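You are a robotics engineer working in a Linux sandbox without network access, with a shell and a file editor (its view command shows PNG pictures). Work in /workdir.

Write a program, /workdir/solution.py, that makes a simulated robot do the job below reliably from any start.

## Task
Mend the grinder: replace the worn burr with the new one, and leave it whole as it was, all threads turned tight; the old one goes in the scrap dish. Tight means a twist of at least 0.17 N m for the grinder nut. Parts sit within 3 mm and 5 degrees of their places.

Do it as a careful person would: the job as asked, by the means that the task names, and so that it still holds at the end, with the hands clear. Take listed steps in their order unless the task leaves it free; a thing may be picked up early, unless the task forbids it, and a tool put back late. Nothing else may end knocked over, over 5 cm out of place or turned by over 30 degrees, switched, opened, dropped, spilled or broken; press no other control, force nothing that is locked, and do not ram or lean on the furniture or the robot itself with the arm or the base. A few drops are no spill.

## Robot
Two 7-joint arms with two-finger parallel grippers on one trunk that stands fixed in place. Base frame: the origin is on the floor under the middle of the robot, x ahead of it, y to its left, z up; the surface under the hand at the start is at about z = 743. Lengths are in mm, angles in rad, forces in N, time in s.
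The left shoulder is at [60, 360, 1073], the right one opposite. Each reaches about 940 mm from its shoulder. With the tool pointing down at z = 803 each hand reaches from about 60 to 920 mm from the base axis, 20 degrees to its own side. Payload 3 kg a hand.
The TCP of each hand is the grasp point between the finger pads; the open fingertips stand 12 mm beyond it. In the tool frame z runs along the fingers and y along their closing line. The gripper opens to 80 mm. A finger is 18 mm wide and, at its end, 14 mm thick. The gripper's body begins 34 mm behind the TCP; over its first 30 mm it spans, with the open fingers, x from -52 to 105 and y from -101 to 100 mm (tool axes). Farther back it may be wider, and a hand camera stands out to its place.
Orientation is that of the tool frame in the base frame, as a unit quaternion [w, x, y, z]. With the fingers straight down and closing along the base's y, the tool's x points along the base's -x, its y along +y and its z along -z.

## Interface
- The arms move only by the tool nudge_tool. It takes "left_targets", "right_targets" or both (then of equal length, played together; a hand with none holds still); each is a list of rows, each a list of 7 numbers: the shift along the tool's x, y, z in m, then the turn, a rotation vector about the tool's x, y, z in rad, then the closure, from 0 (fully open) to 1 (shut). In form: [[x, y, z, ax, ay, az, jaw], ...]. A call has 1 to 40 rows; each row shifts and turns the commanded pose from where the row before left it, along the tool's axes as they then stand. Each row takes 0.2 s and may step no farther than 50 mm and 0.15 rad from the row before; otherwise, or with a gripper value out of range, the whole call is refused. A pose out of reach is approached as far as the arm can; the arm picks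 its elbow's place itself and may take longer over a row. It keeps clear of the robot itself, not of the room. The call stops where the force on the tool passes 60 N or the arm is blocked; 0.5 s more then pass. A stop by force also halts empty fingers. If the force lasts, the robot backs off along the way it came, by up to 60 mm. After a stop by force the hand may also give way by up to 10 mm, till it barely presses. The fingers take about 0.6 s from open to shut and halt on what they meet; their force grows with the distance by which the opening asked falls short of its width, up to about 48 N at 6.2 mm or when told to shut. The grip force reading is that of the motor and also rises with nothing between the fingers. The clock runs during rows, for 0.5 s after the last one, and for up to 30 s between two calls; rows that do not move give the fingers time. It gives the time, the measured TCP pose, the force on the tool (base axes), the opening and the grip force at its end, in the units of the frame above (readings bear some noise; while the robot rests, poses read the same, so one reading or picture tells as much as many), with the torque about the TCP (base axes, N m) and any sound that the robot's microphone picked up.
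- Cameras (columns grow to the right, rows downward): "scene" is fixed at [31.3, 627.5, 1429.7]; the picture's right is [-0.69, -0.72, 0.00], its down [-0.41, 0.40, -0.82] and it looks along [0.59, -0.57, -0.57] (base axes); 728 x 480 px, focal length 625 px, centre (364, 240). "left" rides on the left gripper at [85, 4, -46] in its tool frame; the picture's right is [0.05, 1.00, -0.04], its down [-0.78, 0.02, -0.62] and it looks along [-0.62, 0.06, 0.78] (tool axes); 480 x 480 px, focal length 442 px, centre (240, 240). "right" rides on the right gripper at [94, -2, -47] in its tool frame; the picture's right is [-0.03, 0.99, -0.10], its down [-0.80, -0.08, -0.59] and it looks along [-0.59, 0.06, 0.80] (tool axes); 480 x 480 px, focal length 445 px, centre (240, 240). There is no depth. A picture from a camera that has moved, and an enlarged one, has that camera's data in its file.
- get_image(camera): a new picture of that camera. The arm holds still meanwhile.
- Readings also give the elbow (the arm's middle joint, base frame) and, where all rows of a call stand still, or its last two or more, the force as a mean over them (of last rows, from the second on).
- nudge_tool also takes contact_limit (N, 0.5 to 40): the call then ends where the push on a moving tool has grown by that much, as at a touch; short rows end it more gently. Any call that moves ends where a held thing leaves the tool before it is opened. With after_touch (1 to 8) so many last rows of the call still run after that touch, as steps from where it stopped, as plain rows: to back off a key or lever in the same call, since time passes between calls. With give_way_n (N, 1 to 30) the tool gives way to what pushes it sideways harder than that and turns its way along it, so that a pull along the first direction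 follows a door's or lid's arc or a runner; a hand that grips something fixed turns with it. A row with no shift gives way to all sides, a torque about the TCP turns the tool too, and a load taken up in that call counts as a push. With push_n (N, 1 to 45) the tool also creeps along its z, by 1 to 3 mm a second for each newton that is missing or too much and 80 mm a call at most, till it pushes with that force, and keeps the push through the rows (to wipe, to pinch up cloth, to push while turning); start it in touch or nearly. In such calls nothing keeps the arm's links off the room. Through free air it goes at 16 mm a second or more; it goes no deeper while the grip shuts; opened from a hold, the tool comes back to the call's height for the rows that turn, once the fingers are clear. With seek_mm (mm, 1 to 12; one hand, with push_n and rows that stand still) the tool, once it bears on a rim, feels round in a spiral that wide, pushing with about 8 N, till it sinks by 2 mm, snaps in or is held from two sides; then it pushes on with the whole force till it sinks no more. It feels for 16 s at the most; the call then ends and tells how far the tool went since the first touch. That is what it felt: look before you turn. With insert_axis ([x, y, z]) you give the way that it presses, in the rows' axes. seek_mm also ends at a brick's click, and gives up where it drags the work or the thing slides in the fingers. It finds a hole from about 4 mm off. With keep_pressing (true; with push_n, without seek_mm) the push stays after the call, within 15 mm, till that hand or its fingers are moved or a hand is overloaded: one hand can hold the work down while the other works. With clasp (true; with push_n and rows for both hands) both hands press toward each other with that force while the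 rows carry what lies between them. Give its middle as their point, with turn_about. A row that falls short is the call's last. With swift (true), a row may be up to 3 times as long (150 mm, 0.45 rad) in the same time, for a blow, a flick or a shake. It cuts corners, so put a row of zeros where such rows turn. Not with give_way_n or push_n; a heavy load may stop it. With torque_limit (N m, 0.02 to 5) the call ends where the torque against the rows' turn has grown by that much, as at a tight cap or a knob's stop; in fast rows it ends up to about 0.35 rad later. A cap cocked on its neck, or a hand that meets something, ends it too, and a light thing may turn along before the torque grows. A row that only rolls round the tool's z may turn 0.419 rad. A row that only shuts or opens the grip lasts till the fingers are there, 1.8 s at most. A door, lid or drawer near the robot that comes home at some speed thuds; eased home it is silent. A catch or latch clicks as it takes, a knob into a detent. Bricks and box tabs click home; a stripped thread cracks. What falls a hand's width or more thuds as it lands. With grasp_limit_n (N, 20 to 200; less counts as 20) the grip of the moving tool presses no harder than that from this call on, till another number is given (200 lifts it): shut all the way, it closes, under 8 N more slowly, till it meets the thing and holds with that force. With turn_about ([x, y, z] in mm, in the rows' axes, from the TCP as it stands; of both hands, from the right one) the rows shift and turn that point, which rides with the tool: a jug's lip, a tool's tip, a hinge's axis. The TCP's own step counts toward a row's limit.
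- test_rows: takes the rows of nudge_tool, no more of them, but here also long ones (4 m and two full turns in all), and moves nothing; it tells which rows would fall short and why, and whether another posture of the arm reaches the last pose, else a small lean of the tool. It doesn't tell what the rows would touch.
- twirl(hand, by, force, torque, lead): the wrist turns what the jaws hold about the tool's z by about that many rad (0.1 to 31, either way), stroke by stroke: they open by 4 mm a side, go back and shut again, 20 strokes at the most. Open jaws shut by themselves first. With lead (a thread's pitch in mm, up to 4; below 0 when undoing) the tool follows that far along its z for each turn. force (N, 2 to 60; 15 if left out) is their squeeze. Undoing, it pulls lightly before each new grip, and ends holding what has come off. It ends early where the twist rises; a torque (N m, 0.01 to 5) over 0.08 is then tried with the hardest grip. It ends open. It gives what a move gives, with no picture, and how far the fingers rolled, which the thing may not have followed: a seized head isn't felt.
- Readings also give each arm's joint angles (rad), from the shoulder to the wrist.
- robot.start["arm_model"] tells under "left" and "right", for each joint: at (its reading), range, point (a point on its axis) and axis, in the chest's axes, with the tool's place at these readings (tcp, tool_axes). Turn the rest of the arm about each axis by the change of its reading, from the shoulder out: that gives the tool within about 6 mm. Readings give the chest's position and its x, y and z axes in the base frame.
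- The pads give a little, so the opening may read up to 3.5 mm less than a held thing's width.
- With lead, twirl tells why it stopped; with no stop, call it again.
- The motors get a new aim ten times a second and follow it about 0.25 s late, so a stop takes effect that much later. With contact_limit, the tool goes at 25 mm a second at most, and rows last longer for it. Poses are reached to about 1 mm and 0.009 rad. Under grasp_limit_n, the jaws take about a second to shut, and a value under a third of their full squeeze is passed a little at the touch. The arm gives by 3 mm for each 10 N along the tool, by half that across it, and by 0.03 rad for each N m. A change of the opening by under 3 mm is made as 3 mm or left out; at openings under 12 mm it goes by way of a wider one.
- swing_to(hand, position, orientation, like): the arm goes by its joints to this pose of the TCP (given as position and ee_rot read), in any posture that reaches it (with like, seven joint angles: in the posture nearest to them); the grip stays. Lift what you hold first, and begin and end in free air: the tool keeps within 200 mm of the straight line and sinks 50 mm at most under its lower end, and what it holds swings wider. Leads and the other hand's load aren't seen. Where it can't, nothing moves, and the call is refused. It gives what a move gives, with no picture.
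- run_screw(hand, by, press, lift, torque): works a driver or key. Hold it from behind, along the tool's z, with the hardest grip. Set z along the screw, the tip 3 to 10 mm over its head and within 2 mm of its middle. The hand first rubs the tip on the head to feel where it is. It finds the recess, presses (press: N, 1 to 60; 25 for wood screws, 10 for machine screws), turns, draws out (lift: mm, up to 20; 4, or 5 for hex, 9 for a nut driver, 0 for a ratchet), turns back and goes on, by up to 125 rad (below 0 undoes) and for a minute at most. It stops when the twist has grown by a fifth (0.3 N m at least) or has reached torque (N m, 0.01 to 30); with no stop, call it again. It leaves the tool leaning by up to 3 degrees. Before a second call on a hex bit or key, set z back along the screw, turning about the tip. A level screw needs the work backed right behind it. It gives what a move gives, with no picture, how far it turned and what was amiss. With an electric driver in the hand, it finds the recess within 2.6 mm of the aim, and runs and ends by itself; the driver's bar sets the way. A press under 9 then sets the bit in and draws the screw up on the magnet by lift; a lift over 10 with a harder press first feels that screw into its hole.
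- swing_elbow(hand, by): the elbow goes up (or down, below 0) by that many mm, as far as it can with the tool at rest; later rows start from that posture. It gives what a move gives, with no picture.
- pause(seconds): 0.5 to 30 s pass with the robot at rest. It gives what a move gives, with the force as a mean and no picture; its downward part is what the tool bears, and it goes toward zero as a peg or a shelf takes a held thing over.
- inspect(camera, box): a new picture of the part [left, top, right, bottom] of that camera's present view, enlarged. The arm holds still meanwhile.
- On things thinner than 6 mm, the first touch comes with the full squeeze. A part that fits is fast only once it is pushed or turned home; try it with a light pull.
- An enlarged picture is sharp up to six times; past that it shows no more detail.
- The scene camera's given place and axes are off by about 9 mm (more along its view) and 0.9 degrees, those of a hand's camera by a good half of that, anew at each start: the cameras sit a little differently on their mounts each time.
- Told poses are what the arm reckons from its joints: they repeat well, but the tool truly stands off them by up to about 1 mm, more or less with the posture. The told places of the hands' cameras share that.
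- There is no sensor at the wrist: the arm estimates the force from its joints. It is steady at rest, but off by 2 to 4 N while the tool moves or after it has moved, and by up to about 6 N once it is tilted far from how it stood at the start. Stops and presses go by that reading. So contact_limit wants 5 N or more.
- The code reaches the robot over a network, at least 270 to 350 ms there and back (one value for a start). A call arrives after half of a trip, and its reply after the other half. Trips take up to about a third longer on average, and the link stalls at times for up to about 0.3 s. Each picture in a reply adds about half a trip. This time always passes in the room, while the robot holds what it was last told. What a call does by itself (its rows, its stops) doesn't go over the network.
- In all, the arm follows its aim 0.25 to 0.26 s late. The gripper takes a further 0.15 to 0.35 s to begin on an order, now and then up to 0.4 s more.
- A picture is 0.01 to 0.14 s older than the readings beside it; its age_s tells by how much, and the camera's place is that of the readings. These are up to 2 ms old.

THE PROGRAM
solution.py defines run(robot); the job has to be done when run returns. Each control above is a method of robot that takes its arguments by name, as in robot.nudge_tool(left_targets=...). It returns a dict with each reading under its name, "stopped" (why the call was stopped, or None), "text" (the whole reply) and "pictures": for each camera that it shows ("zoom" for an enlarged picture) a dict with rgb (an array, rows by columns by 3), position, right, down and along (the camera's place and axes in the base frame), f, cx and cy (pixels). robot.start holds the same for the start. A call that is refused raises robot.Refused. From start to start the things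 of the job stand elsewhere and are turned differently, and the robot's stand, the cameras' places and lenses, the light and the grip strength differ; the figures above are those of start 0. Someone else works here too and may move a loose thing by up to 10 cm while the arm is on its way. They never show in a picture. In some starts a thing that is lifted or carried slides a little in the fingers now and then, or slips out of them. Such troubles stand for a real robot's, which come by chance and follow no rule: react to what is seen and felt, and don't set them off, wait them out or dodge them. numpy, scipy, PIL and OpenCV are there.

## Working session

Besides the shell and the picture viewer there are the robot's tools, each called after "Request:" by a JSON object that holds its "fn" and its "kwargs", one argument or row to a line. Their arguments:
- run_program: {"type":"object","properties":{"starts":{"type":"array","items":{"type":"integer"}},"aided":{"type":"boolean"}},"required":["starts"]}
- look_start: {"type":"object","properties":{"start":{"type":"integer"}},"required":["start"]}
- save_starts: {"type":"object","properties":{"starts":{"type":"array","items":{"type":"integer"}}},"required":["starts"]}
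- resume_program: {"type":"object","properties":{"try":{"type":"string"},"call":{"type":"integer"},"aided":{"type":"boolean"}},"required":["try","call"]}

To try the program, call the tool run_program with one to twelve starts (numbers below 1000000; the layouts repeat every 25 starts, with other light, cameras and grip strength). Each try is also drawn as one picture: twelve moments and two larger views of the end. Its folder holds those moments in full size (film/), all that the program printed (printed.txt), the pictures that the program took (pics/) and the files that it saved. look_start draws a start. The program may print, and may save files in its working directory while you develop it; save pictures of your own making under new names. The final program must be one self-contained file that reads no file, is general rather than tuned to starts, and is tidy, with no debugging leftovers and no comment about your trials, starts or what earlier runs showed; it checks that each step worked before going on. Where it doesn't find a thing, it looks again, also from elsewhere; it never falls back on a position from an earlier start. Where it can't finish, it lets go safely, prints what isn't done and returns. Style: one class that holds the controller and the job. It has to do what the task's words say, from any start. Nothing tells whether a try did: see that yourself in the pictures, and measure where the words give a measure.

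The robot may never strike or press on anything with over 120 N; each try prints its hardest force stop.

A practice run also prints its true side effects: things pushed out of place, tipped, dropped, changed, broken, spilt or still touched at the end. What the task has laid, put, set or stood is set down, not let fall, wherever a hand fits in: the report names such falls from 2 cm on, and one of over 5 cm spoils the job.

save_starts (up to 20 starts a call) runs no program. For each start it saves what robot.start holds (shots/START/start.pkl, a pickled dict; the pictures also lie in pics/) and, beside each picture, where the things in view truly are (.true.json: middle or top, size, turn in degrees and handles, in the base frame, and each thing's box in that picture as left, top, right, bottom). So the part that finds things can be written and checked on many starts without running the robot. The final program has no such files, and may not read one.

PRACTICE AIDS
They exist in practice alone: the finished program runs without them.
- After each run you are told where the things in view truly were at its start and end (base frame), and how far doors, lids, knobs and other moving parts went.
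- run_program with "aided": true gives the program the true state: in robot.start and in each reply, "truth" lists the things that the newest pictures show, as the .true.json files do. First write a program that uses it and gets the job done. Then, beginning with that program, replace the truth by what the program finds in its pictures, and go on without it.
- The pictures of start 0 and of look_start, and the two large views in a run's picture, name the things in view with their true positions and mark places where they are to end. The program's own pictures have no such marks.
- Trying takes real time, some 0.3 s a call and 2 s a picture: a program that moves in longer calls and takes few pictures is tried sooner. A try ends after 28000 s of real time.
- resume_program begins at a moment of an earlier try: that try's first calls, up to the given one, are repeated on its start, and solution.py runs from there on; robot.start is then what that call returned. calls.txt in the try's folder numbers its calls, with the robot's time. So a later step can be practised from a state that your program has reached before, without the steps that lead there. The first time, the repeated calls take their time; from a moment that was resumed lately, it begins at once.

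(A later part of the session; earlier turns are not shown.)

View /workdir/runs/051_start173/film.png

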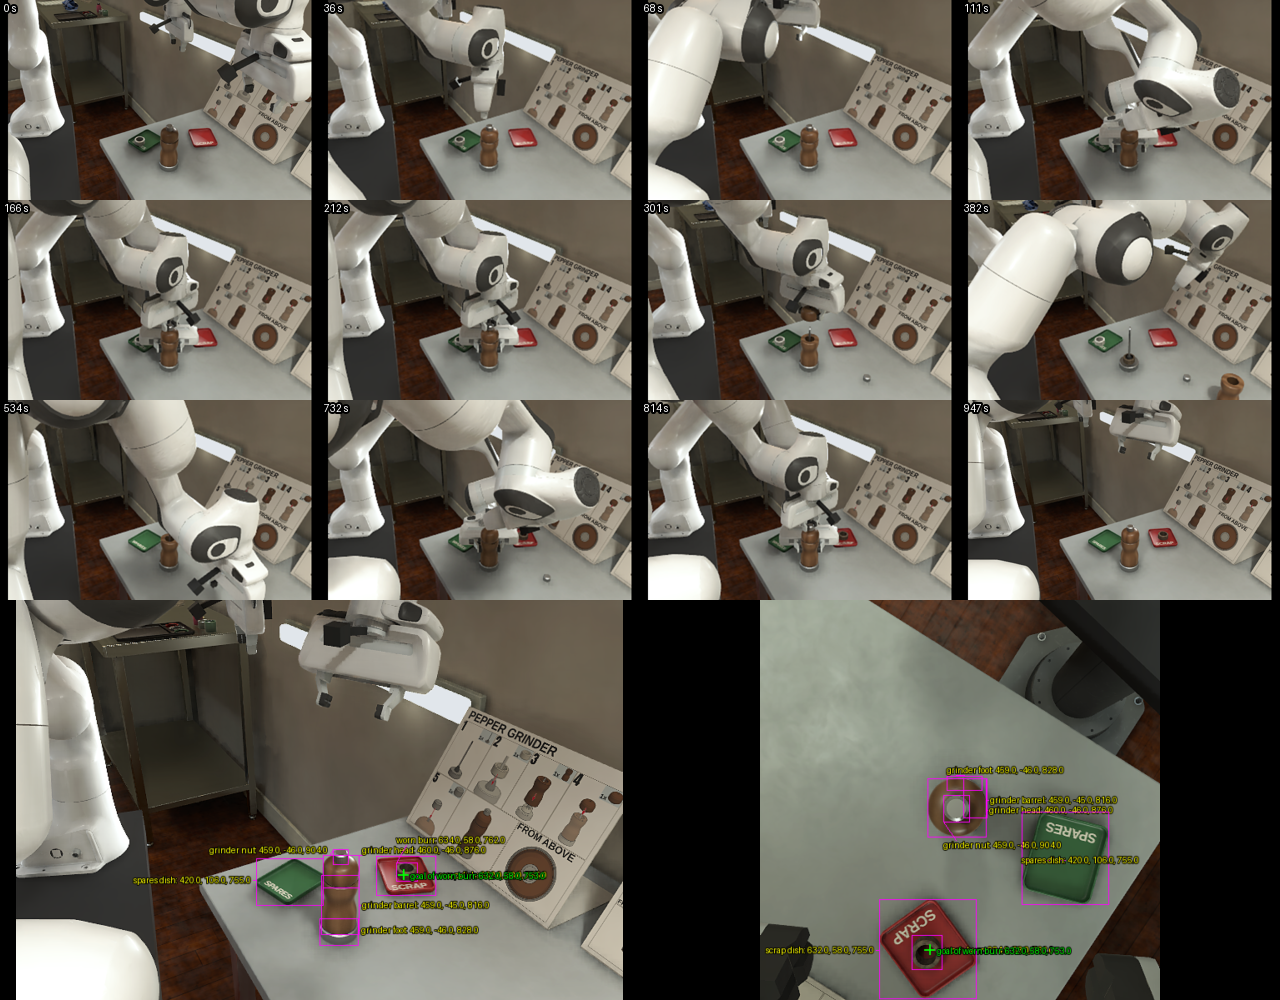

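View /workdir/runs/051_start167/film.png

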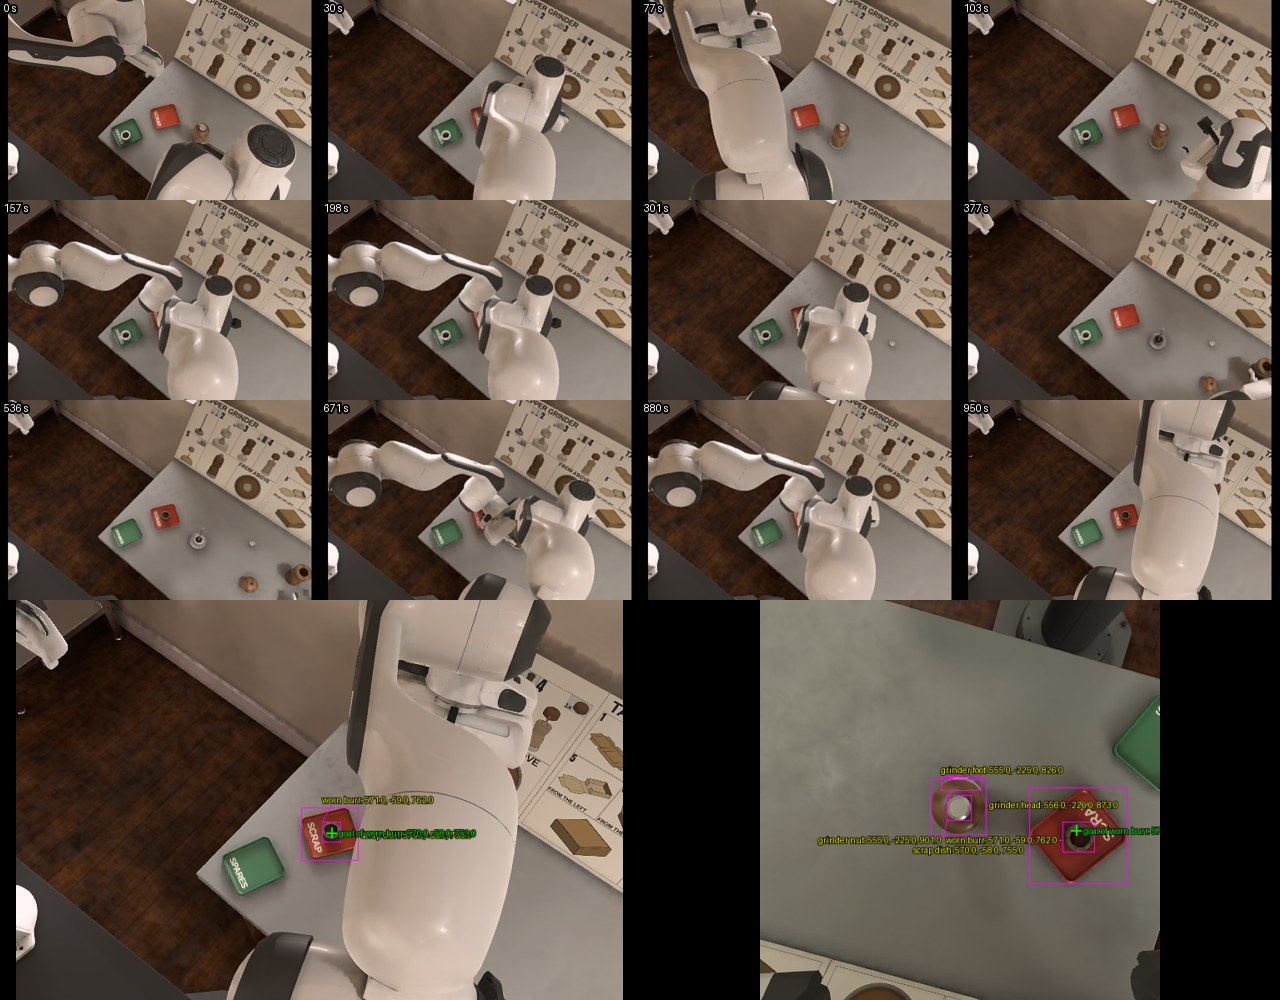

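```bash
cd /workdir && cmp solution.py data/solution_v8.py && echo same && ls; ls -d */051_start173 2>/dev/null
```

```text
same
__pycache__
data
dev
pics
runs
shots
solution.py
src
start0
runs/051_start173
```

```bash
cd /workdir && cat src/70_nut* ; cat src/20_motion*
```

```text
    # ---------------------------------------------------------------- the nut

    def steady(self):
        """Take the barrel's waist with the left hand and press the grinder onto the table."""
        barrel = self.things['barrel']
        waist = barrel.base + UP * GRASP['barrel'] * self.scale
        self.travel(self.view_pose(waist, 300, 60, 40))
        self.check_stack()
        heights = self.heights(8, [name for name, part in self.things.items() if self.on_shaft(part)], 'left')

        def cost(hold):
            points = np.concatenate([hand_points(backed(hold, back), FULL_OPENING) for back in (0, 30, 60, 90)])
            return self.strain(hold, 'left') + max(0, 13 - self.clearance(points, heights)) + 10 * hold[4]

        bearing = self.from_shoulder('left', waist)[0]
        holds = [pose(waist, bearing - turn * DEG, dip * DEG) for turn in range(30, 111, 8) for dip in (3, 8)]
        self.opening['left'] = FULL_OPENING
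        for hold in sorted(holds, key=cost)[:6]:
            if self.travel(backed(hold, 90), 'left', then=[hold]):
                break
        else:
            raise RuntimeError('the left hand cannot reach the grinder')
        self.steadying = backed(hold, 90)
        self.check_stack(6)
        hold[:2] = barrel.base[:2]
        self.steadying = hold
        self.go(backed(hold, 50), hand='left', speed=60)
        if self.creep(hold, hand='left') > 3 and self.creep(hold, hand='left') > 3:
            raise LookupError('the left hand met something on its way to the barrel')
        if self.grip(0, 'left') < 0.6 * self.width('barrel'):
            raise LookupError('the left hand missed the barrel')
        down = (-UP @ self.aim['left'][1]).round(3).tolist()
        self.nudge('left', [[0.] * 6 + [1.]] * 10, push_n=24, insert_axis=down, keep_pressing=True)

    def stop_steadying(self):
        """The fingers open while they still press down, so that they cannot drag the grinder along."""
        if self.steadying is not None:
            self.grip(self.state['left_opening'] + 8, 'left')
            self.aim['left'] = self.measured('left')
            self.grip(FULL_OPENING, 'left')
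            self.go(shifted(backed(self.here('left'), 90), UP * 15), hand='left', speed=70)
            self.steadying = None
            self.travel(LEFT_REST, 'left')

    @staticmethod
    def roll(angle, opening, sink=0., rows=4):
        """Rows that turn the right hand about its own axis; a positive angle tightens."""
        row = [0., 0., round(sink / rows / 1000, 4), 0., 0., round(angle / rows, 4), 1 - opening / FULL_OPENING]
        return [row] * rows

    def new_grip(self, heading):
        """Rows that open the fingers, turn them to a heading, and shut them on the nut again."""
        nut, start = self.things['nut'], self.here()
        loose = self.width('nut') + 10
        return (self.roll(0, loose, rows=1) * bool(self.opening['right'] < loose - 1)
                + self.roll(start[3] - heading, loose, start[2] - nut.base[2] - GRASP['nut']) + self.roll(0, 0, rows=1))

    def work_nut(self, rows):
        if self.nudge('right', rows):
            raise LookupError(f"turning the nut was stopped: {self.state['stopped']}")
        if self.state['right_opening'] < 0.6 * self.width('nut'):
            raise LookupError('the fingers missed the nut')

    def lag(self):
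        """How far the right hand is held below its aim."""
        return self.aim['right'][0][2] - self.measured('right')[0][2]

    def unscrew(self):
        """Undo the nut stroke by stroke, till it comes up with a light pull."""
        self.steady()
        nut = self.things['nut']
        first = self.steadying[3] + 2 * np.pi - STROKE / 2
        grasp = pose(nut.base + UP * GRASP['nut'], first)
        self.opening['right'] = self.gape('nut')
        if not self.travel(backed(grasp), then=[grasp]):
            raise LookupError('the right hand cannot reach the nut')
        self.close_on('nut', grasp)
        self.tight, rows = False, []
        highest = self.table + self.shaft_top() - NUT_CHAMFER
        for _ in range(60):
            self.work_nut(rows + self.roll(-STROKE, 0, -LEAD) + self.roll(0, 0, -3, 1))
            if self.lag() < 1.5:
                self.work_nut(self.roll(0, 0, -4, 2))
                if self.lag() < 2:
                    nut.base = np.r_[self.measured('right')[0][:2], highest + 7]
                    return self.hold('nut')
            nut.base[2] = min(nut.base[2] + LEAD, highest)
            rows = self.new_grip(first)
        raise LookupError('the nut does not come off')

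    def screw_on(self):
        """Turn the held nut onto the shaft under a light push. It is let go once a pull shows that it has caught."""
        first = self.steadying[3] + 2 * np.pi + STROKE / 2
        tip = self.over_shaft(self.shaft_top(), first, self.hover(first))
        for offset in [0 * UP, *1.6 * compass(np.array([0, 180, 60, 240, 120, 300]) * DEG)]:
            self.creep(shifted(tip, offset + UP * 12))
            self.creep(shifted(tip, offset - UP * 4), limit=8)
            self.work_nut(self.roll(0, 0, 2.5, 1) + self.roll(STROKE, 0, 1))
            self.work_nut(self.roll(0, 0, self.lag() - 3.5, 2))
            if self.lag() > 1.7:
                base = np.r_[self.things['foot'].base[:2], self.table + self.shaft_top() - NUT_CHAMFER]
                self.things['nut'], self.held = self.part('nut', base), None
                return self.tighten(first)
            self.creep(shifted(self.here(), UP * 6))
        raise self.refusal('does not catch the thread')

    def turn_down(self, first, twist):
        """Give the nut one stroke. Tells whether that was cut short because it took so much twist."""
        nut, head = self.things['nut'], self.things['head']
        self.work_nut(self.new_grip(first))
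        self.nudge('right', self.roll(STROKE, 0, LEAD, 5), torque_limit=twist)
        nut.base[2] = max(head.base[2] + head.shape.height * self.scale, nut.base[2] - LEAD)
        return 'torque' in (self.state['stopped'] or '')

    def tighten(self, first):
        """Run the nut down till it resists stroke after stroke."""
        resisted = []
        while sum(resisted[-5:]) < 4:
            if len(resisted) > 60:
                raise RuntimeError('the nut does not get tight')
            resisted.append(self.turn_down(first, TIGHT))
        self.turn_down(first, LAST_TWIST)
        self.tight = True
        self.grip(self.gape('nut'))
        self.go(backed(self.here()), speed=70)

    # ---------------------------------------------------------------- moving the hands

    def measured(self, hand):
        w, x, y, z = self.state[hand + '_ee_rot']
        return np.array(self.state[hand + '_position'], float), Rotation.from_quat([x, y, z, w]).as_matrix()

    def from_shoulder(self, hand, point):
        """The compass direction and level distance of a point from a hand's shoulder."""
        offset = np.asarray(point)[..., :2] - self.robot.start['arm_model'][hand]['point'][0][:2]
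        return np.arctan2(offset[..., 1], offset[..., 0]), np.linalg.norm(offset, axis=-1)

    def here(self, hand='right'):
        """The pose that a hand was last sent to; the heading counts how far the wrist is wound."""
        at, axes = self.aim[hand]
        joints = self.state[hand + '_joint angles']
        wound = self.from_shoulder(hand, at)[0] + SIDE[hand] * (np.pi - joints[6] - 0.8 * joints[4])
        heading = np.arctan2(axes[0, 1], -axes[1, 1])
        heading += 2 * np.pi * np.round((wound - heading) / (2 * np.pi))
        return pose(at, heading, np.arctan2(-axes[2, 2], axes[2, 0]))

    def jaw(self, hand):
        return float(1 - self.opening[hand] / FULL_OPENING)

    def rows(self, hand, path, step, turn):
        """Rows that lead a hand through the poses of a path, rounded as the robot takes them."""
        (at, axes), last, rows = self.aim[hand], self.here(hand), []
        for goal in path:
            change = goal - last
            count = int(np.ceil(max(np.linalg.norm(change[:3]) / step, np.hypot(*change[3:]) / turn, 1)))
            for between in np.linspace(last, goal, count + 1)[1:]:
                shift = np.round(axes.T @ (between[:3] - at), 1)
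                spin = Rotation.from_matrix(axes.T @ tool_axes(*between[3:])).as_rotvec()
                spin = np.round(spin / max(1, np.linalg.norm(spin) / (1.1 * turn)), 4)
                rows.append([*(shift / 1000).tolist(), *spin.tolist(), self.jaw(hand)])
                at, axes = at + axes @ shift, axes @ rotation(spin)
            last = goal
        return rows

    def nudge(self, hand, rows, **options):
        """Play rows and keep track of where they aim. Tells whether the hand was stopped."""
        self.state = self.robot.nudge_tool(**{hand + '_targets': rows}, **options)
        self.opening[hand] = FULL_OPENING * (1 - rows[-1][6])
        at, axes = self.aim[hand]
        for row in rows:
            at, axes = at + 1000 * axes @ row[:3], axes @ rotation(row[3:6])
        stopped = self.state['stopped']
        short = not stopped and 'out of reach' in self.state['text']
        self.aim[hand] = (at, axes)
        if stopped or short:
            self.aim = {each: self.measured(each) for each in self.aim}
        if self.held and hand == 'right':
            self.check_hold()
        if short and np.linalg.norm(self.aim[hand][0] - at) + 100 * np.abs(self.aim[hand][1] - axes).max() > 4:
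            raise LookupError(f'the {hand} arm fell short')
        if 'leant on' in self.state['text']:
            raise LookupError('an arm brushed against something')
        return bool(stopped)

    def go(self, *path, hand='right', speed=200, **options):
        """Move through free air."""
        rows = self.rows(hand, path, speed * ROW_TIME, 0.13)
        for first in range(0, len(rows), 40):
            if self.nudge(hand, rows[first:first + 40], **options):
                raise LookupError(f"the {hand} arm was stopped: {self.state['stopped']}")
        (at, axes), (true_at, true_axes) = self.aim[hand], self.measured(hand)
        share = 0.4 if np.linalg.norm(true_at - at) < 1.5 else 1
        self.aim[hand] = (at + share * (true_at - at),
                          axes @ rotation(share * Rotation.from_matrix(axes.T @ true_axes).as_rotvec()))

    def creep(self, *path, hand='right', limit=9, speed=19):
        """Move slowly till something is felt. Gives the distance that is left."""
        rows = self.rows(hand, path, speed * ROW_TIME, 0.05)
        for first in range(0, len(rows), 40):
            if self.nudge(hand, rows[first:first + 40], contact_limit=limit):
                break
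        return np.linalg.norm(self.measured(hand)[0] - path[-1][:3])

    def grip(self, opening, hand='right', **options):
        self.opening[hand] = min(opening, FULL_OPENING)
        self.nudge(hand, [[0.] * 6 + [self.jaw(hand)]], **options)
        return self.state[hand + '_opening']

    def in_reach(self, path, hand='right'):
        try:
            reply = self.robot.test_rows(**{hand + '_targets': self.rows(hand, path, 1000, 0.45)})
        except self.robot.Refused:
            return False
        return 'fall short' not in reply['text']
```

```bash
cd /workdir && ls runs/051_start173 && sed -n 295,325p runs/051_start173/calls.txt | cut -c1-260 && cat runs/051_start173/printed.txt
```

```text
calls.txt
film
film.png
pics
printed.txt
solution.py
295 674.1 s nudge_tool
296 674.4 s get_image
297 678.2 s nudge_tool
298 680.1 s nudge_tool
299 680.5 s test_rows
300 684.7 s nudge_tool
301 685.0 s get_image
302 689.1 s nudge_tool
303 691.5 s nudge_tool
304 693.3 s nudge_tool
305 695.3 s nudge_tool
306 695.6 s get_image
307 696.3 s get_image
308 697.2 s test_rows
309 698.6 s nudge_tool
310 703.5 s nudge_tool
311 703.8 s get_image
312 704.5 s test_rows
313 709.1 s nudge_tool
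314 709.4 s get_image
315 710.2 s test_rows
316 713.1 s nudge_tool
317 721.9 s nudge_tool
318 722.2 s get_image
319 724.2 s nudge_tool
320 727.8 s nudge_tool
321 729.7 s nudge_tool
322 732.5 s nudge_tool
323 732.9 s test_rows
324 735.1 s nudge_tool
325 741.3 s nudge_tool
Trying again: the head slipped out of the fingers.
Trying again: an arm brushed against something.
Trying again: an arm brushed against something.
The grinder is mended.
```

```bash
cd /workdir && cat src/00_head* src/10_init* src/40_room*
```

```text
"""Mend the grinder: take it apart, swap the worn burr for the new one, and put it together again.

The right hand looks and handles the parts; the left one steadies the grinder while the nut is turned.
Lengths are in mm. A pose of a hand is [x, y, z, heading, dip]: its closing line is always level,
the heading is the compass direction of its camera side, and the dip is how steeply its fingers point down.
"""
from contextlib import suppress
from copy import copy
from functools import partial
from itertools import product
from operator import itemgetter
from types import SimpleNamespace

import cv2
import numpy as np
from scipy import ndimage
from scipy.spatial.transform import Rotation

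DEG = np.pi / 180
UP = np.array([0., 0., 1.])
RATING = itemgetter(0)
SIDE = {'left': -1, 'right': 1}
ROW_TIME = 0.2
FULL_OPENING = 80
UPPER_ARM_LENGTH, FOREARM_LENGTH, FOREARM_KINK, WRIST_OFFSET, HAND_LENGTH = 327, 393, 12 * DEG, 88, 207
ROUGH_TABLE_HEIGHT = 741
LEFT_REST = np.array([420, 420, 1130, -np.pi, np.pi / 2])

# All parts are round. Their sections at nominal size: radius, height, and whether the corner shows as a line.
SECTIONS = {
    'foot': [(0, 0, 0), (33, 0, 1), (33, 18.8, 1), (30.8, 21, 1), (12, 21, 0), (6, 40, 0), (3.1, 42, 0),
             (3.1, 159.7, 1), (2, 160.8, 1), (0, 160.8, 0)],
    'burr': [(13.7, 0, 1), (17.8, 0, 0), (19.5, 1.6, 1), (19.5, 17.2, 1), (17.8, 18.8, 0), (13.7, 18.8, 1)],
    'barrel': [(21, 0, 1), (28.4, 0, 1), (29.8, 1.3, 0), (29.8, 28, 0), (29.4, 32, 0), (28.3, 37, 0),
               (25.1, 50, 0), (24.6, 56, 0), (24.8, 59, 0), (28.9, 73, 0), (29.6, 78, 0), (29.8, 83, 0),
               (29.9, 93.1, 1), (27.9, 95.3, 1), (17, 95.3, 1), (15.3, 93.7, 1), (15.3, 20, 0), (21, 20, 0)],
    'head': [(7.3, 0, 1), (13.4, 0, 1), (14.9, 1.5, 0), (14.9, 7, 0), (26.1, 7, 1), (28.8, 11.8, 0),
             (28.8, 27.5, 0), (27.8, 31.4, 0), (26.7, 34.5, 0), (21.5, 39.7, 0), (17, 41.2, 0), (12, 42.2, 0),
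             (3.9, 42.3, 1), (3.9, 7, 0)],
    'nut': [(0, 10, 0), (3.9, 10, 0), (3.9, 0, 1), (11.8, 0, 1), (11.8, 12.5, 1), (8.8, 15.3, 1), (0, 15.3, 0)],
}
# Height of each part's underside in the whole grinder, and of the grasp point over that underside.
SEAT = {'foot': 0, 'burr': 21, 'barrel': 21, 'head': 109, 'nut': 151.8}
GRASP = {'burr': 13, 'barrel': 55, 'head': 24, 'nut': 15}
# The barrel is held most surely by its waist. Failing that it is taken by its collar or, if it lies, by its skirt.
BARREL_COLLAR, BARREL_SKIRT = 80, 14
# How much room is left beneath a travelling hand, and beneath a carried part, which may slide in the fingers.
HEADROOM = {'hand': 28, 'burr': 28, 'barrel': 52, 'head': 30, 'nut': 28}
# How loosely each part sits in the grinder along the three axes, compared with the others.
PLAY = {'foot': (0, 0, 0), 'burr': (1, 1, 1), 'barrel': (1, 1, 1), 'head': (1, 1, 1), 'nut': (1, 1, 4)}
# The dips at which the hand fits beside or over the shaft, and those for work on the table.
SHAFT_DIPS = {'burr': [22 * DEG], 'barrel': [10 * DEG, 22 * DEG, 34 * DEG], 'head': [90 * DEG], 'nut': [90 * DEG]}
BURR_DIPS = np.array([26, 32, 38, 44, 50]) * DEG
ALL_DIPS = np.array([6, 12, 17, 22, 27, 32, 38, 46, 60, 75, 90, 100, 110, 120]) * DEG
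# Bounds on how much redder than the table a part is, as the logarithm of red over green.
REDNESS = {'barrel': (0.1, 0.55), 'head': (0.1, 0.55), 'worn burr': (0.04, 0.55), 'new burr': (-0.17, 0.15),
           'nut': (-0.17, 0.18)}
# The share of its outline that has to lie on edges for a part to count as seen.
SEEN = 0.48
# One stroke of the wrist on the nut, how far the thread leads it in one, and how deep it sits before the thread.
STROKE, LEAD, NUT_CHAMFER = 1.4, 0.24, 3
# Twists on the nut in N m: the one that counts as tight, and the one of the last stroke.
TIGHT, LAST_TWIST = 0.3, 0.45
BACK_OFF = 75
SURVEY = [(700, -330), (430, -330), (430, 40), (700, 40)]
WORKPLACE = np.array([620, -30])
WIDER_SURVEY = [(560, 180), (560, -150), (560, -620)]
DISH_FLOOR, DISH_RIM = 4, 12

# The map of the room, seen from above: x runs down its rows and y along its columns.
CELL = 2
MAP_CORNER = np.array([100, -1000])
MAP = np.stack(np.mgrid[:550, :800], -1) * CELL + MAP_CORNER


def rotation(vector):
    return Rotation.from_rotvec(vector).as_matrix()


def unit(vectors):
    return vectors / np.maximum(np.linalg.norm(vectors, axis=-1, keepdims=True), 1e-9)


def compass(angle):
    return np.stack([np.cos(angle), np.sin(angle), np.zeros_like(angle)], -1)


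def frame_around(axis):
    """Three square axes, as columns, of which the last is the given one."""
    side = unit(np.cross(np.eye(3)[np.argmin(np.abs(axis))], axis))
    return np.stack([side, np.cross(axis, side), axis], 1)


def tool_axes(heading, dip):
    c, s = np.cos(heading), np.sin(heading)
    return np.array([[c * np.sin(dip), s, c * np.cos(dip)],
                     [s * np.sin(dip), -c, s * np.cos(dip)],
                     [np.cos(dip), 0., -np.sin(dip)]])


def pose(point, heading, dip=90 * DEG):
    return np.array([*point, heading, dip], float)


def shifted(hand_pose, shift):
    return hand_pose + np.r_[shift, 0, 0]


def backed(hand_pose, distance=BACK_OFF):
    return shifted(hand_pose, -distance * tool_axes(*hand_pose[3:])[:, 2])


def box(low, high, spacing):
    """Points all over the faces of a box."""
    points = np.stack(np.meshgrid(*[np.linspace(a, b, int((b - a) / spacing) + 2) for a, b in zip(low, high)]), -1)
    return points[((points == low) | (points == high)).any(-1)]


FINGER = np.r_[box((-9, 0, -10), (9, 14, 12), 4), box((-10, 6, -34), (10, 24, -14), 6)]
PALM = np.r_[box((-16, -101, -65), (16, 101, -35), 7), box((-28, -101, -125), (28, 101, -70), 10),
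             box((-52, -17, -90), (-28, 17, -50), 7), box((25, -6, -112), (95, 6, -85), 10),
             box((-13, -13, -13), (13, 13, 13), 7) @ rotation([0, 34 * DEG, 0]) + (103, 0, -69),
             box((-48, -70, -170), (70, 70, -125), 12), box((-50, -50, -290), (50, 50, -175), 12),
             box((0, -120, -260), (130, 120, -160), 14)]
# The wrist and the forearm, from the joint between them, whose axis is y.
WRIST = box((-42, -50, -48), (60, 44, 44), 24)
FOREARM = box((-45, -45, -260), (45, 125, 45), 24)


def hand_points(hand_pose, opening):
    finger = FINGER + (0, opening / 2, 0)
    return hand_pose[:3] + np.r_[finger, finger * (1, -1, 1), PALM] @ tool_axes(*hand_pose[3:]).T


def cells(points):
    index = np.clip((points[..., :2] - MAP_CORNER) / CELL + 0.5, 0, np.array(MAP.shape[:2]) - 1).astype(int)
    return index[..., 0], index[..., 1]


def square(radius, step):
    return np.mgrid[-radius:radius + 1:step, -radius:radius + 1:step, :1].reshape(3, -1).T.astype(float)


def inset(mask):
    """How far each cell of the map lies inside a mask."""
    return CELL * np.minimum(cv2.distanceTransform(mask.astype(np.uint8), cv2.DIST_L2, 5), sum(mask.shape))


def main_patch(mask, middle):
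    """The patch of a mask that fills most of the map around a point."""
    patches, count = ndimage.label(mask)
    nearness = np.exp(-((MAP - middle[:2]) ** 2).sum(2) / 180 ** 2)
    return patches == 1 + np.bincount(patches.ravel(), nearness.ravel())[1:].argmax() if count else mask


def bounding_line(within, around):
    """From how far along some direction the cells within and around a patch lie: the length and the place of
    the longest straight border across that direction which has nearly all of the patch before it."""
    lengths, places = np.histogram(around, np.percentile(within, 94) + np.arange(0, 240, 6))
    return lengths.max(), places[lengths.argmax()] + 3


def lathe(section):
    """What is needed to draw a round part: rings at its corners, slices of its walls, and its depth field."""
    section = np.array(section, float)
    corners = section[:, :2]
    walls = np.roll(corners, -1, 0) - corners
    normals = unit(walls[:, ::-1] * [1, -1])
    rings, slices = [], []
    for i, (radius, height, sharp) in enumerate(section):
        for angle in np.linspace(0, 2 * np.pi, int(np.ceil(2.5 * radius)), endpoint=False):
            rings.append([radius, height, angle, sharp, *normals[i - 1], *normals[i]])
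        count = int(np.ceil(np.linalg.norm(walls[i]) / 2))
        slices += [[*(corners[i] + walls[i] * (k + 0.5) / count), *normals[i]] for k in range(count)]
    rings, slices = np.array(rings), np.array(slices)
    skin = np.concatenate([compass(np.linspace(0, 2 * np.pi, int(3.5 * radius) + 2)) * radius + UP * height
                           for radius, height in slices[:, :2]])
    solid = np.zeros((int(4 * corners[:, 1].max()) + 80, 400), np.uint8)
    for side in (1, -1):
        cv2.fillPoly(solid, [np.round((corners * [side, 1] + [50, 10]) * 64).astype(np.int32)], 1, shift=4)
    field = (cv2.distanceTransform(1 - solid, cv2.DIST_L2, 5) - cv2.distanceTransform(solid, cv2.DIST_L2, 5)) / 4
    return SimpleNamespace(rings=rings, slices=slices, skin=skin, field=field[:, 200:],
                           bore=corners[0, 0], radius=corners[:, 0].max(), height=corners[:, 1].max())


SHAPES = {kind: lathe(section) for kind, section in SECTIONS.items()}


class GrinderMender:
    """The controller and the job. LookupError means that a step missed and is worth another try;
    RuntimeError means that the job cannot go on."""

    def __init__(self, robot):
        self.robot = robot
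        self.state = robot.start
        self.opening = {hand: min(FULL_OPENING, self.state[hand + '_opening']) for hand in ('left', 'right')}
        self.aim = {hand: self.measured(hand) for hand in self.opening}
        picture = robot.start['pictures']['right']
        at, axes = self.measured('right')
        self.mount = (axes.T @ (picture['position'] - at),
                      axes.T @ np.array([picture['right'], picture['down'], picture['along']]).T)
        self.eye_at, self.eye_axes = self.mount
        self.scale = self.sharpness = 1.
        self.table = ROUGH_TABLE_HEIGHT
        self.table_tint = np.zeros(2)
        self.top = np.ones(MAP.shape[:2], bool)
        self.ground = np.zeros(MAP.shape[:2], np.float32)
        self.things, self.dishes = {}, {}
        self.lost, self.dropped = {}, set()
        self.held = None
        self.steadying = None
        self.tight = False
        self.whim = self.refusals = 0
        self.dice = np.random.default_rng(0)

    # ---------------------------------------------------------------- the map of the room

    def unfold(self, view, image, height=0):
        """An image laid on the map at a height over the table, and the cells that it shows past the fingers."""
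        pixels, shown, _ = self.project(view, np.dstack([MAP, np.full(MAP.shape[:2], self.table + height)]))
        gap = view.opening / 2 - 13
        tips = self.project(view, view.at + np.array([[20, -gap, 18], [20, gap, 18]]) @ view.axes.T)[0]
        shown &= (pixels[..., 1] < tips[:, 1].min()) | ((pixels[..., 0] > tips[0, 0]) & (pixels[..., 0] < tips[1, 0]))
        return cv2.remap(image, pixels.astype(np.float32), None, cv2.INTER_LINEAR), shown

    def bare_table(self, views, middle):
        """The stretch without edges around a point, and the edges that border it."""
        seen, rough = np.zeros((2, *MAP.shape[:2]), bool)
        for view in views:
            gaps, shown = self.unfold(view, view.gaps.min(0))
            seen |= shown
            rough |= shown & (gaps < 3)
        patches = ndimage.label(rough)[0]
        rough &= np.bincount(patches.ravel())[patches] * CELL ** 2 > 400
        bare = inset(~main_patch(inset(seen & ~rough) > 12, middle)) < 15
        return bare, rough & (inset(~bare) < 4)

    def map_table(self, views, middle):
        """The table is the rectangle round the bare stretch; the leaflets lean on the wall at its far side."""
        bare, border = self.bare_table(views, middle)
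        ahead, leftward = (compass((np.arange(-55, 55.1, 0.5) + turn) * DEG)[:, :2] for turn in (0, 90))
        within, around = MAP[bare][::20], MAP[border]
        far, near, left = (np.array([bounding_line(within @ way, around @ way) for way in ways]).T
                           for ways in (ahead, -ahead, leftward))
        best = np.argmax(far[0] + 2 * near[0] + left[0])
        beyond, past_leaflet = (MAP @ ahead[way] - far[1, way] for way in (best, far[0].argmax()))
        sideways = MAP @ leftward[best]
        self.top = ((beyond < 5) & (beyond > np.percentile(beyond[bare], 0.5) - 6)
                    & (sideways < sideways[bare].max() + 4) & (sideways > sideways[bare].min() - 100))
        self.ground = np.clip(1.5 * np.maximum(beyond, past_leaflet * ~bare), 0, 290).astype(np.float32)
        self.table_tint = np.median(np.concatenate(
            [tint[shown & bare] for tint, shown in (self.unfold(view, view.tint) for view in views)]), 0)

    def spot_dishes(self, views):
        """Note the dishes in the views: the scrap dish is red, the other one green. Names those that show whole."""
        whole = []
        seen, red, green = np.zeros((3, *MAP.shape[:2]), bool)
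        for view in views:
            tint, shown = self.unfold(view, view.tint - self.table_tint.astype(np.float32), DISH_RIM)
            seen |= shown
            red |= shown & (tint[..., 0] > 0.3) & (tint[..., 1] < 0.45 * tint[..., 0])
            green |= shown & (tint[..., 0] < -0.08) & (tint[..., 1] - tint[..., 0] > 0.25)
        for name, colour in (('scrap dish', red), ('spares dish', green)):
            depth = inset(ndimage.binary_fill_holes(inset(~(colour & (inset(~self.top) < 12))) < 3))
            if depth.max() < 18:
                continue
            patches = ndimage.label(depth > 9)[0]
            patch = inset(patches != patches.flat[depth.argmax()]) < 7
            middle, sides, angle = cv2.minAreaRect(MAP[patch].astype(np.float32))
            if inset(seen)[patch].min() > 4 and 80 < min(sides) and max(sides) < 125:
                whole.append(name)
            if name in whole or name not in self.dishes:
                self.dishes[name] = SimpleNamespace(middle=np.array([*middle, self.table]),
                                                    half=np.array(sides) / 2, angle=angle * DEG)
        return whole

    def skin(self, part):
        return part.base + self.scale * part.shape.skin @ frame_around(part.axis).T

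    @staticmethod
    def depth_in(dish, points):
        """How far inside a dish's outline points lie."""
        sides = compass(dish.angle + np.array([0, 90 * DEG]))[:, :2]
        return (dish.half - np.abs((points[..., :2] - dish.middle[:2]) @ sides.T)).min(-1)

    def floor_under(self, point):
        return self.table + DISH_FLOOR * any(self.depth_in(dish, point) > 0 for dish in self.dishes.values())

    def heights(self, margin, without=(), hand='right'):
        """How high things stand over the table on each cell of the map, widened by a margin."""
        heights = self.ground.copy()
        for dish in self.dishes.values():
            depth = self.depth_in(dish, MAP)
            heights[depth > 0] = DISH_RIM
            heights[depth > 6] = DISH_FLOOR
        clouds = [self.skin(part) for name, part in self.things.items() if name not in without]
        if self.steadying is not None and hand == 'right':
            clouds.append(hand_points(self.steadying, FULL_OPENING))
        for points in clouds:
            np.maximum.at(heights, cells(points), points[:, 2] - self.table)
        return cv2.dilate(heights, cv2.getStructuringElement(cv2.MORPH_ELLIPSE, (2 * (margin // CELL) + 1,) * 2))

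    def clearance(self, points, heights):
        return (points[:, 2] - self.table - heights[cells(points)]).min()

    def arm_points(self, hand_pose):
        """Points of the right wrist and forearm, with the elbow up and swung to either side."""
        shoulder = np.add(self.state['chest position'], self.robot.start['arm_model']['right']['point'][0])
        along, behind, clouds = tool_axes(*hand_pose[3:])[:, 2], backed(hand_pose, HAND_LENGTH)[:3], []
        for swing in (-30 * DEG, 0, 30 * DEG):
            wrist = behind
            for _ in range(3):
                stretch, ahead = np.linalg.norm(wrist - shoulder), unit(wrist - shoulder)
                cosine = (stretch ** 2 + FOREARM_LENGTH ** 2 - UPPER_ARM_LENGTH ** 2) / (2 * stretch * FOREARM_LENGTH)
                elbow_axis = rotation(ahead * swing) @ unit(np.cross(UP, ahead))
                forearm = rotation(elbow_axis * (np.arccos(min(cosine, 1)) + FOREARM_KINK)) @ ahead
                joint = unit(np.cross(forearm, along))
                wrist = behind - WRIST_OFFSET * np.cross(along, joint)
            clouds += [wrist + points @ [np.cross(way, joint), joint, way]
                       for points, way in ((WRIST, along), (FOREARM, forearm))]
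        return np.concatenate(clouds)

    def arm_room(self, hand_pose, heights):
        """The clearance of the right wrist and forearm at a pose, and as the hand backs off from it."""
        return self.clearance(np.r_[self.arm_points(hand_pose), self.arm_points(backed(hand_pose))], heights)

    def envelope(self, hand_pose, hand):
        """Points of a hand and what goes with it, lowered by the room that they are given."""
        if hand == 'left':
            return hand_points(hand_pose, FULL_OPENING) - UP * HEADROOM['hand']
        load = self.held
        points = np.r_[hand_points(hand_pose, load.width if load else FULL_OPENING), self.arm_points(hand_pose)]
        points -= UP * HEADROOM['hand']
        return np.r_[points, self.skin(self.carried(hand_pose))[::5] - UP * HEADROOM[load.kind]] if load else points

    def route(self, stops, hand):
        """Poses, a row apart, that lead through the stops and over whatever stands in the way."""
        heights = self.heights(16, hand=hand)
        path = [self.here(hand)]
        for stop in stops:
            change = stop - path[-1]
            count = np.ceil(max(np.linalg.norm(change[:3]) / 10, np.hypot(*change[3:]) / 0.05, 1))
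            path += list(np.linspace(path[-1], stop, int(count) + 1)[1:])
        path = np.array(path)
        needed = path[:, 2] + [max(0, -self.clearance(self.envelope(between, hand), heights)) for between in path]
        places = np.arange(len(path))
        lifted = path.copy()
        lifted[:, 2] = (needed - 16 * np.abs(places - places[:, None])).max(1)
        path = np.r_[path[:1], lifted, path[-1:]]
        change = np.diff(path, axis=0)
        times = np.r_[0, np.cumsum(np.maximum(np.linalg.norm(change[:, :3], axis=1) / (130 if self.held else 190),
                                              np.hypot(change[:, 3], change[:, 4]) / 0.62) + 1e-6)]
        moments = np.linspace(0, times[-1], int(times[-1] / ROW_TIME) + 2)[1:]
        return np.stack([np.interp(moments, times, column) for column in path.T], 1)

    def follow(self, path, hand):
        """Go along a route: briskly at first, and by feel from where it leads down among the things."""
        lows = np.array([self.envelope(each, hand)[:, 2].min() for each in (self.here(hand), *path)]) - self.table
        first = np.argmax(np.r_[(np.diff(lows) < -2) & (lows[1:] < 140), True])
        self.go(*path[:first], hand=hand)
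        self.go(*path[first:], hand=hand, speed=25, contact_limit=15)

    def travel(self, goal, hand='right', then=()):
        """Go to a pose in free air, provided that the poses to be taken from there are in reach too;
        a wrist that is bent backward needs some travel to spare."""
        start = self.here(hand)
        bearing, distance = self.from_shoulder(hand, goal)
        easy = np.r_[(goal[:3] - compass(bearing) * (distance - 500))[:2], max(start[2], goal[2])]
        then = [*then, *(each + (0, 0, 0, 0, 7 * DEG) for each in then[:1] if each[4] > 95 * DEG)]
        for stops in ([goal], [pose(easy, *start[3:]), pose(easy, *goal[3:]), goal]):
            path = self.route(stops, hand)
            if self.in_reach([*path[::len(path) // 24 + 2], goal, *then], hand):
                self.follow(path, hand)
                return True
        return False

    def headings(self, point, dip, step=15):
        """The headings in which the right arm can hold its hand at a point without winding itself up."""
        low, high = (np.interp(dip, [46 * DEG, 90 * DEG], ends) for ends in ([30, 90], [325, 350]))
        return self.from_shoulder('right', point)[0] + np.arange(low, high + 1, step) * DEG

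    def strain(self, hand_pose, hand='right'):
        """How awkward a pose is for the arm: wound up, stretched, or cramped, the more with the wrist bent back."""
        bearing, _ = self.from_shoulder(hand, hand_pose)
        wound = SIDE[hand] * (hand_pose[3] - bearing) / DEG - np.interp(hand_pose[4] / DEG, [35, 90], [60, 180])
        wrist = backed(hand_pose, HAND_LENGTH)
        stretch = np.hypot(self.from_shoulder(hand, wrist)[1], wrist[2] - self.state['chest position'][2])
        cramp = np.interp(hand_pose[4] / DEG, [105, 120], [400, 520]) - stretch
        return abs(wound) / 60 + (max(0, stretch - 710, cramp) / 45) ** 2
```

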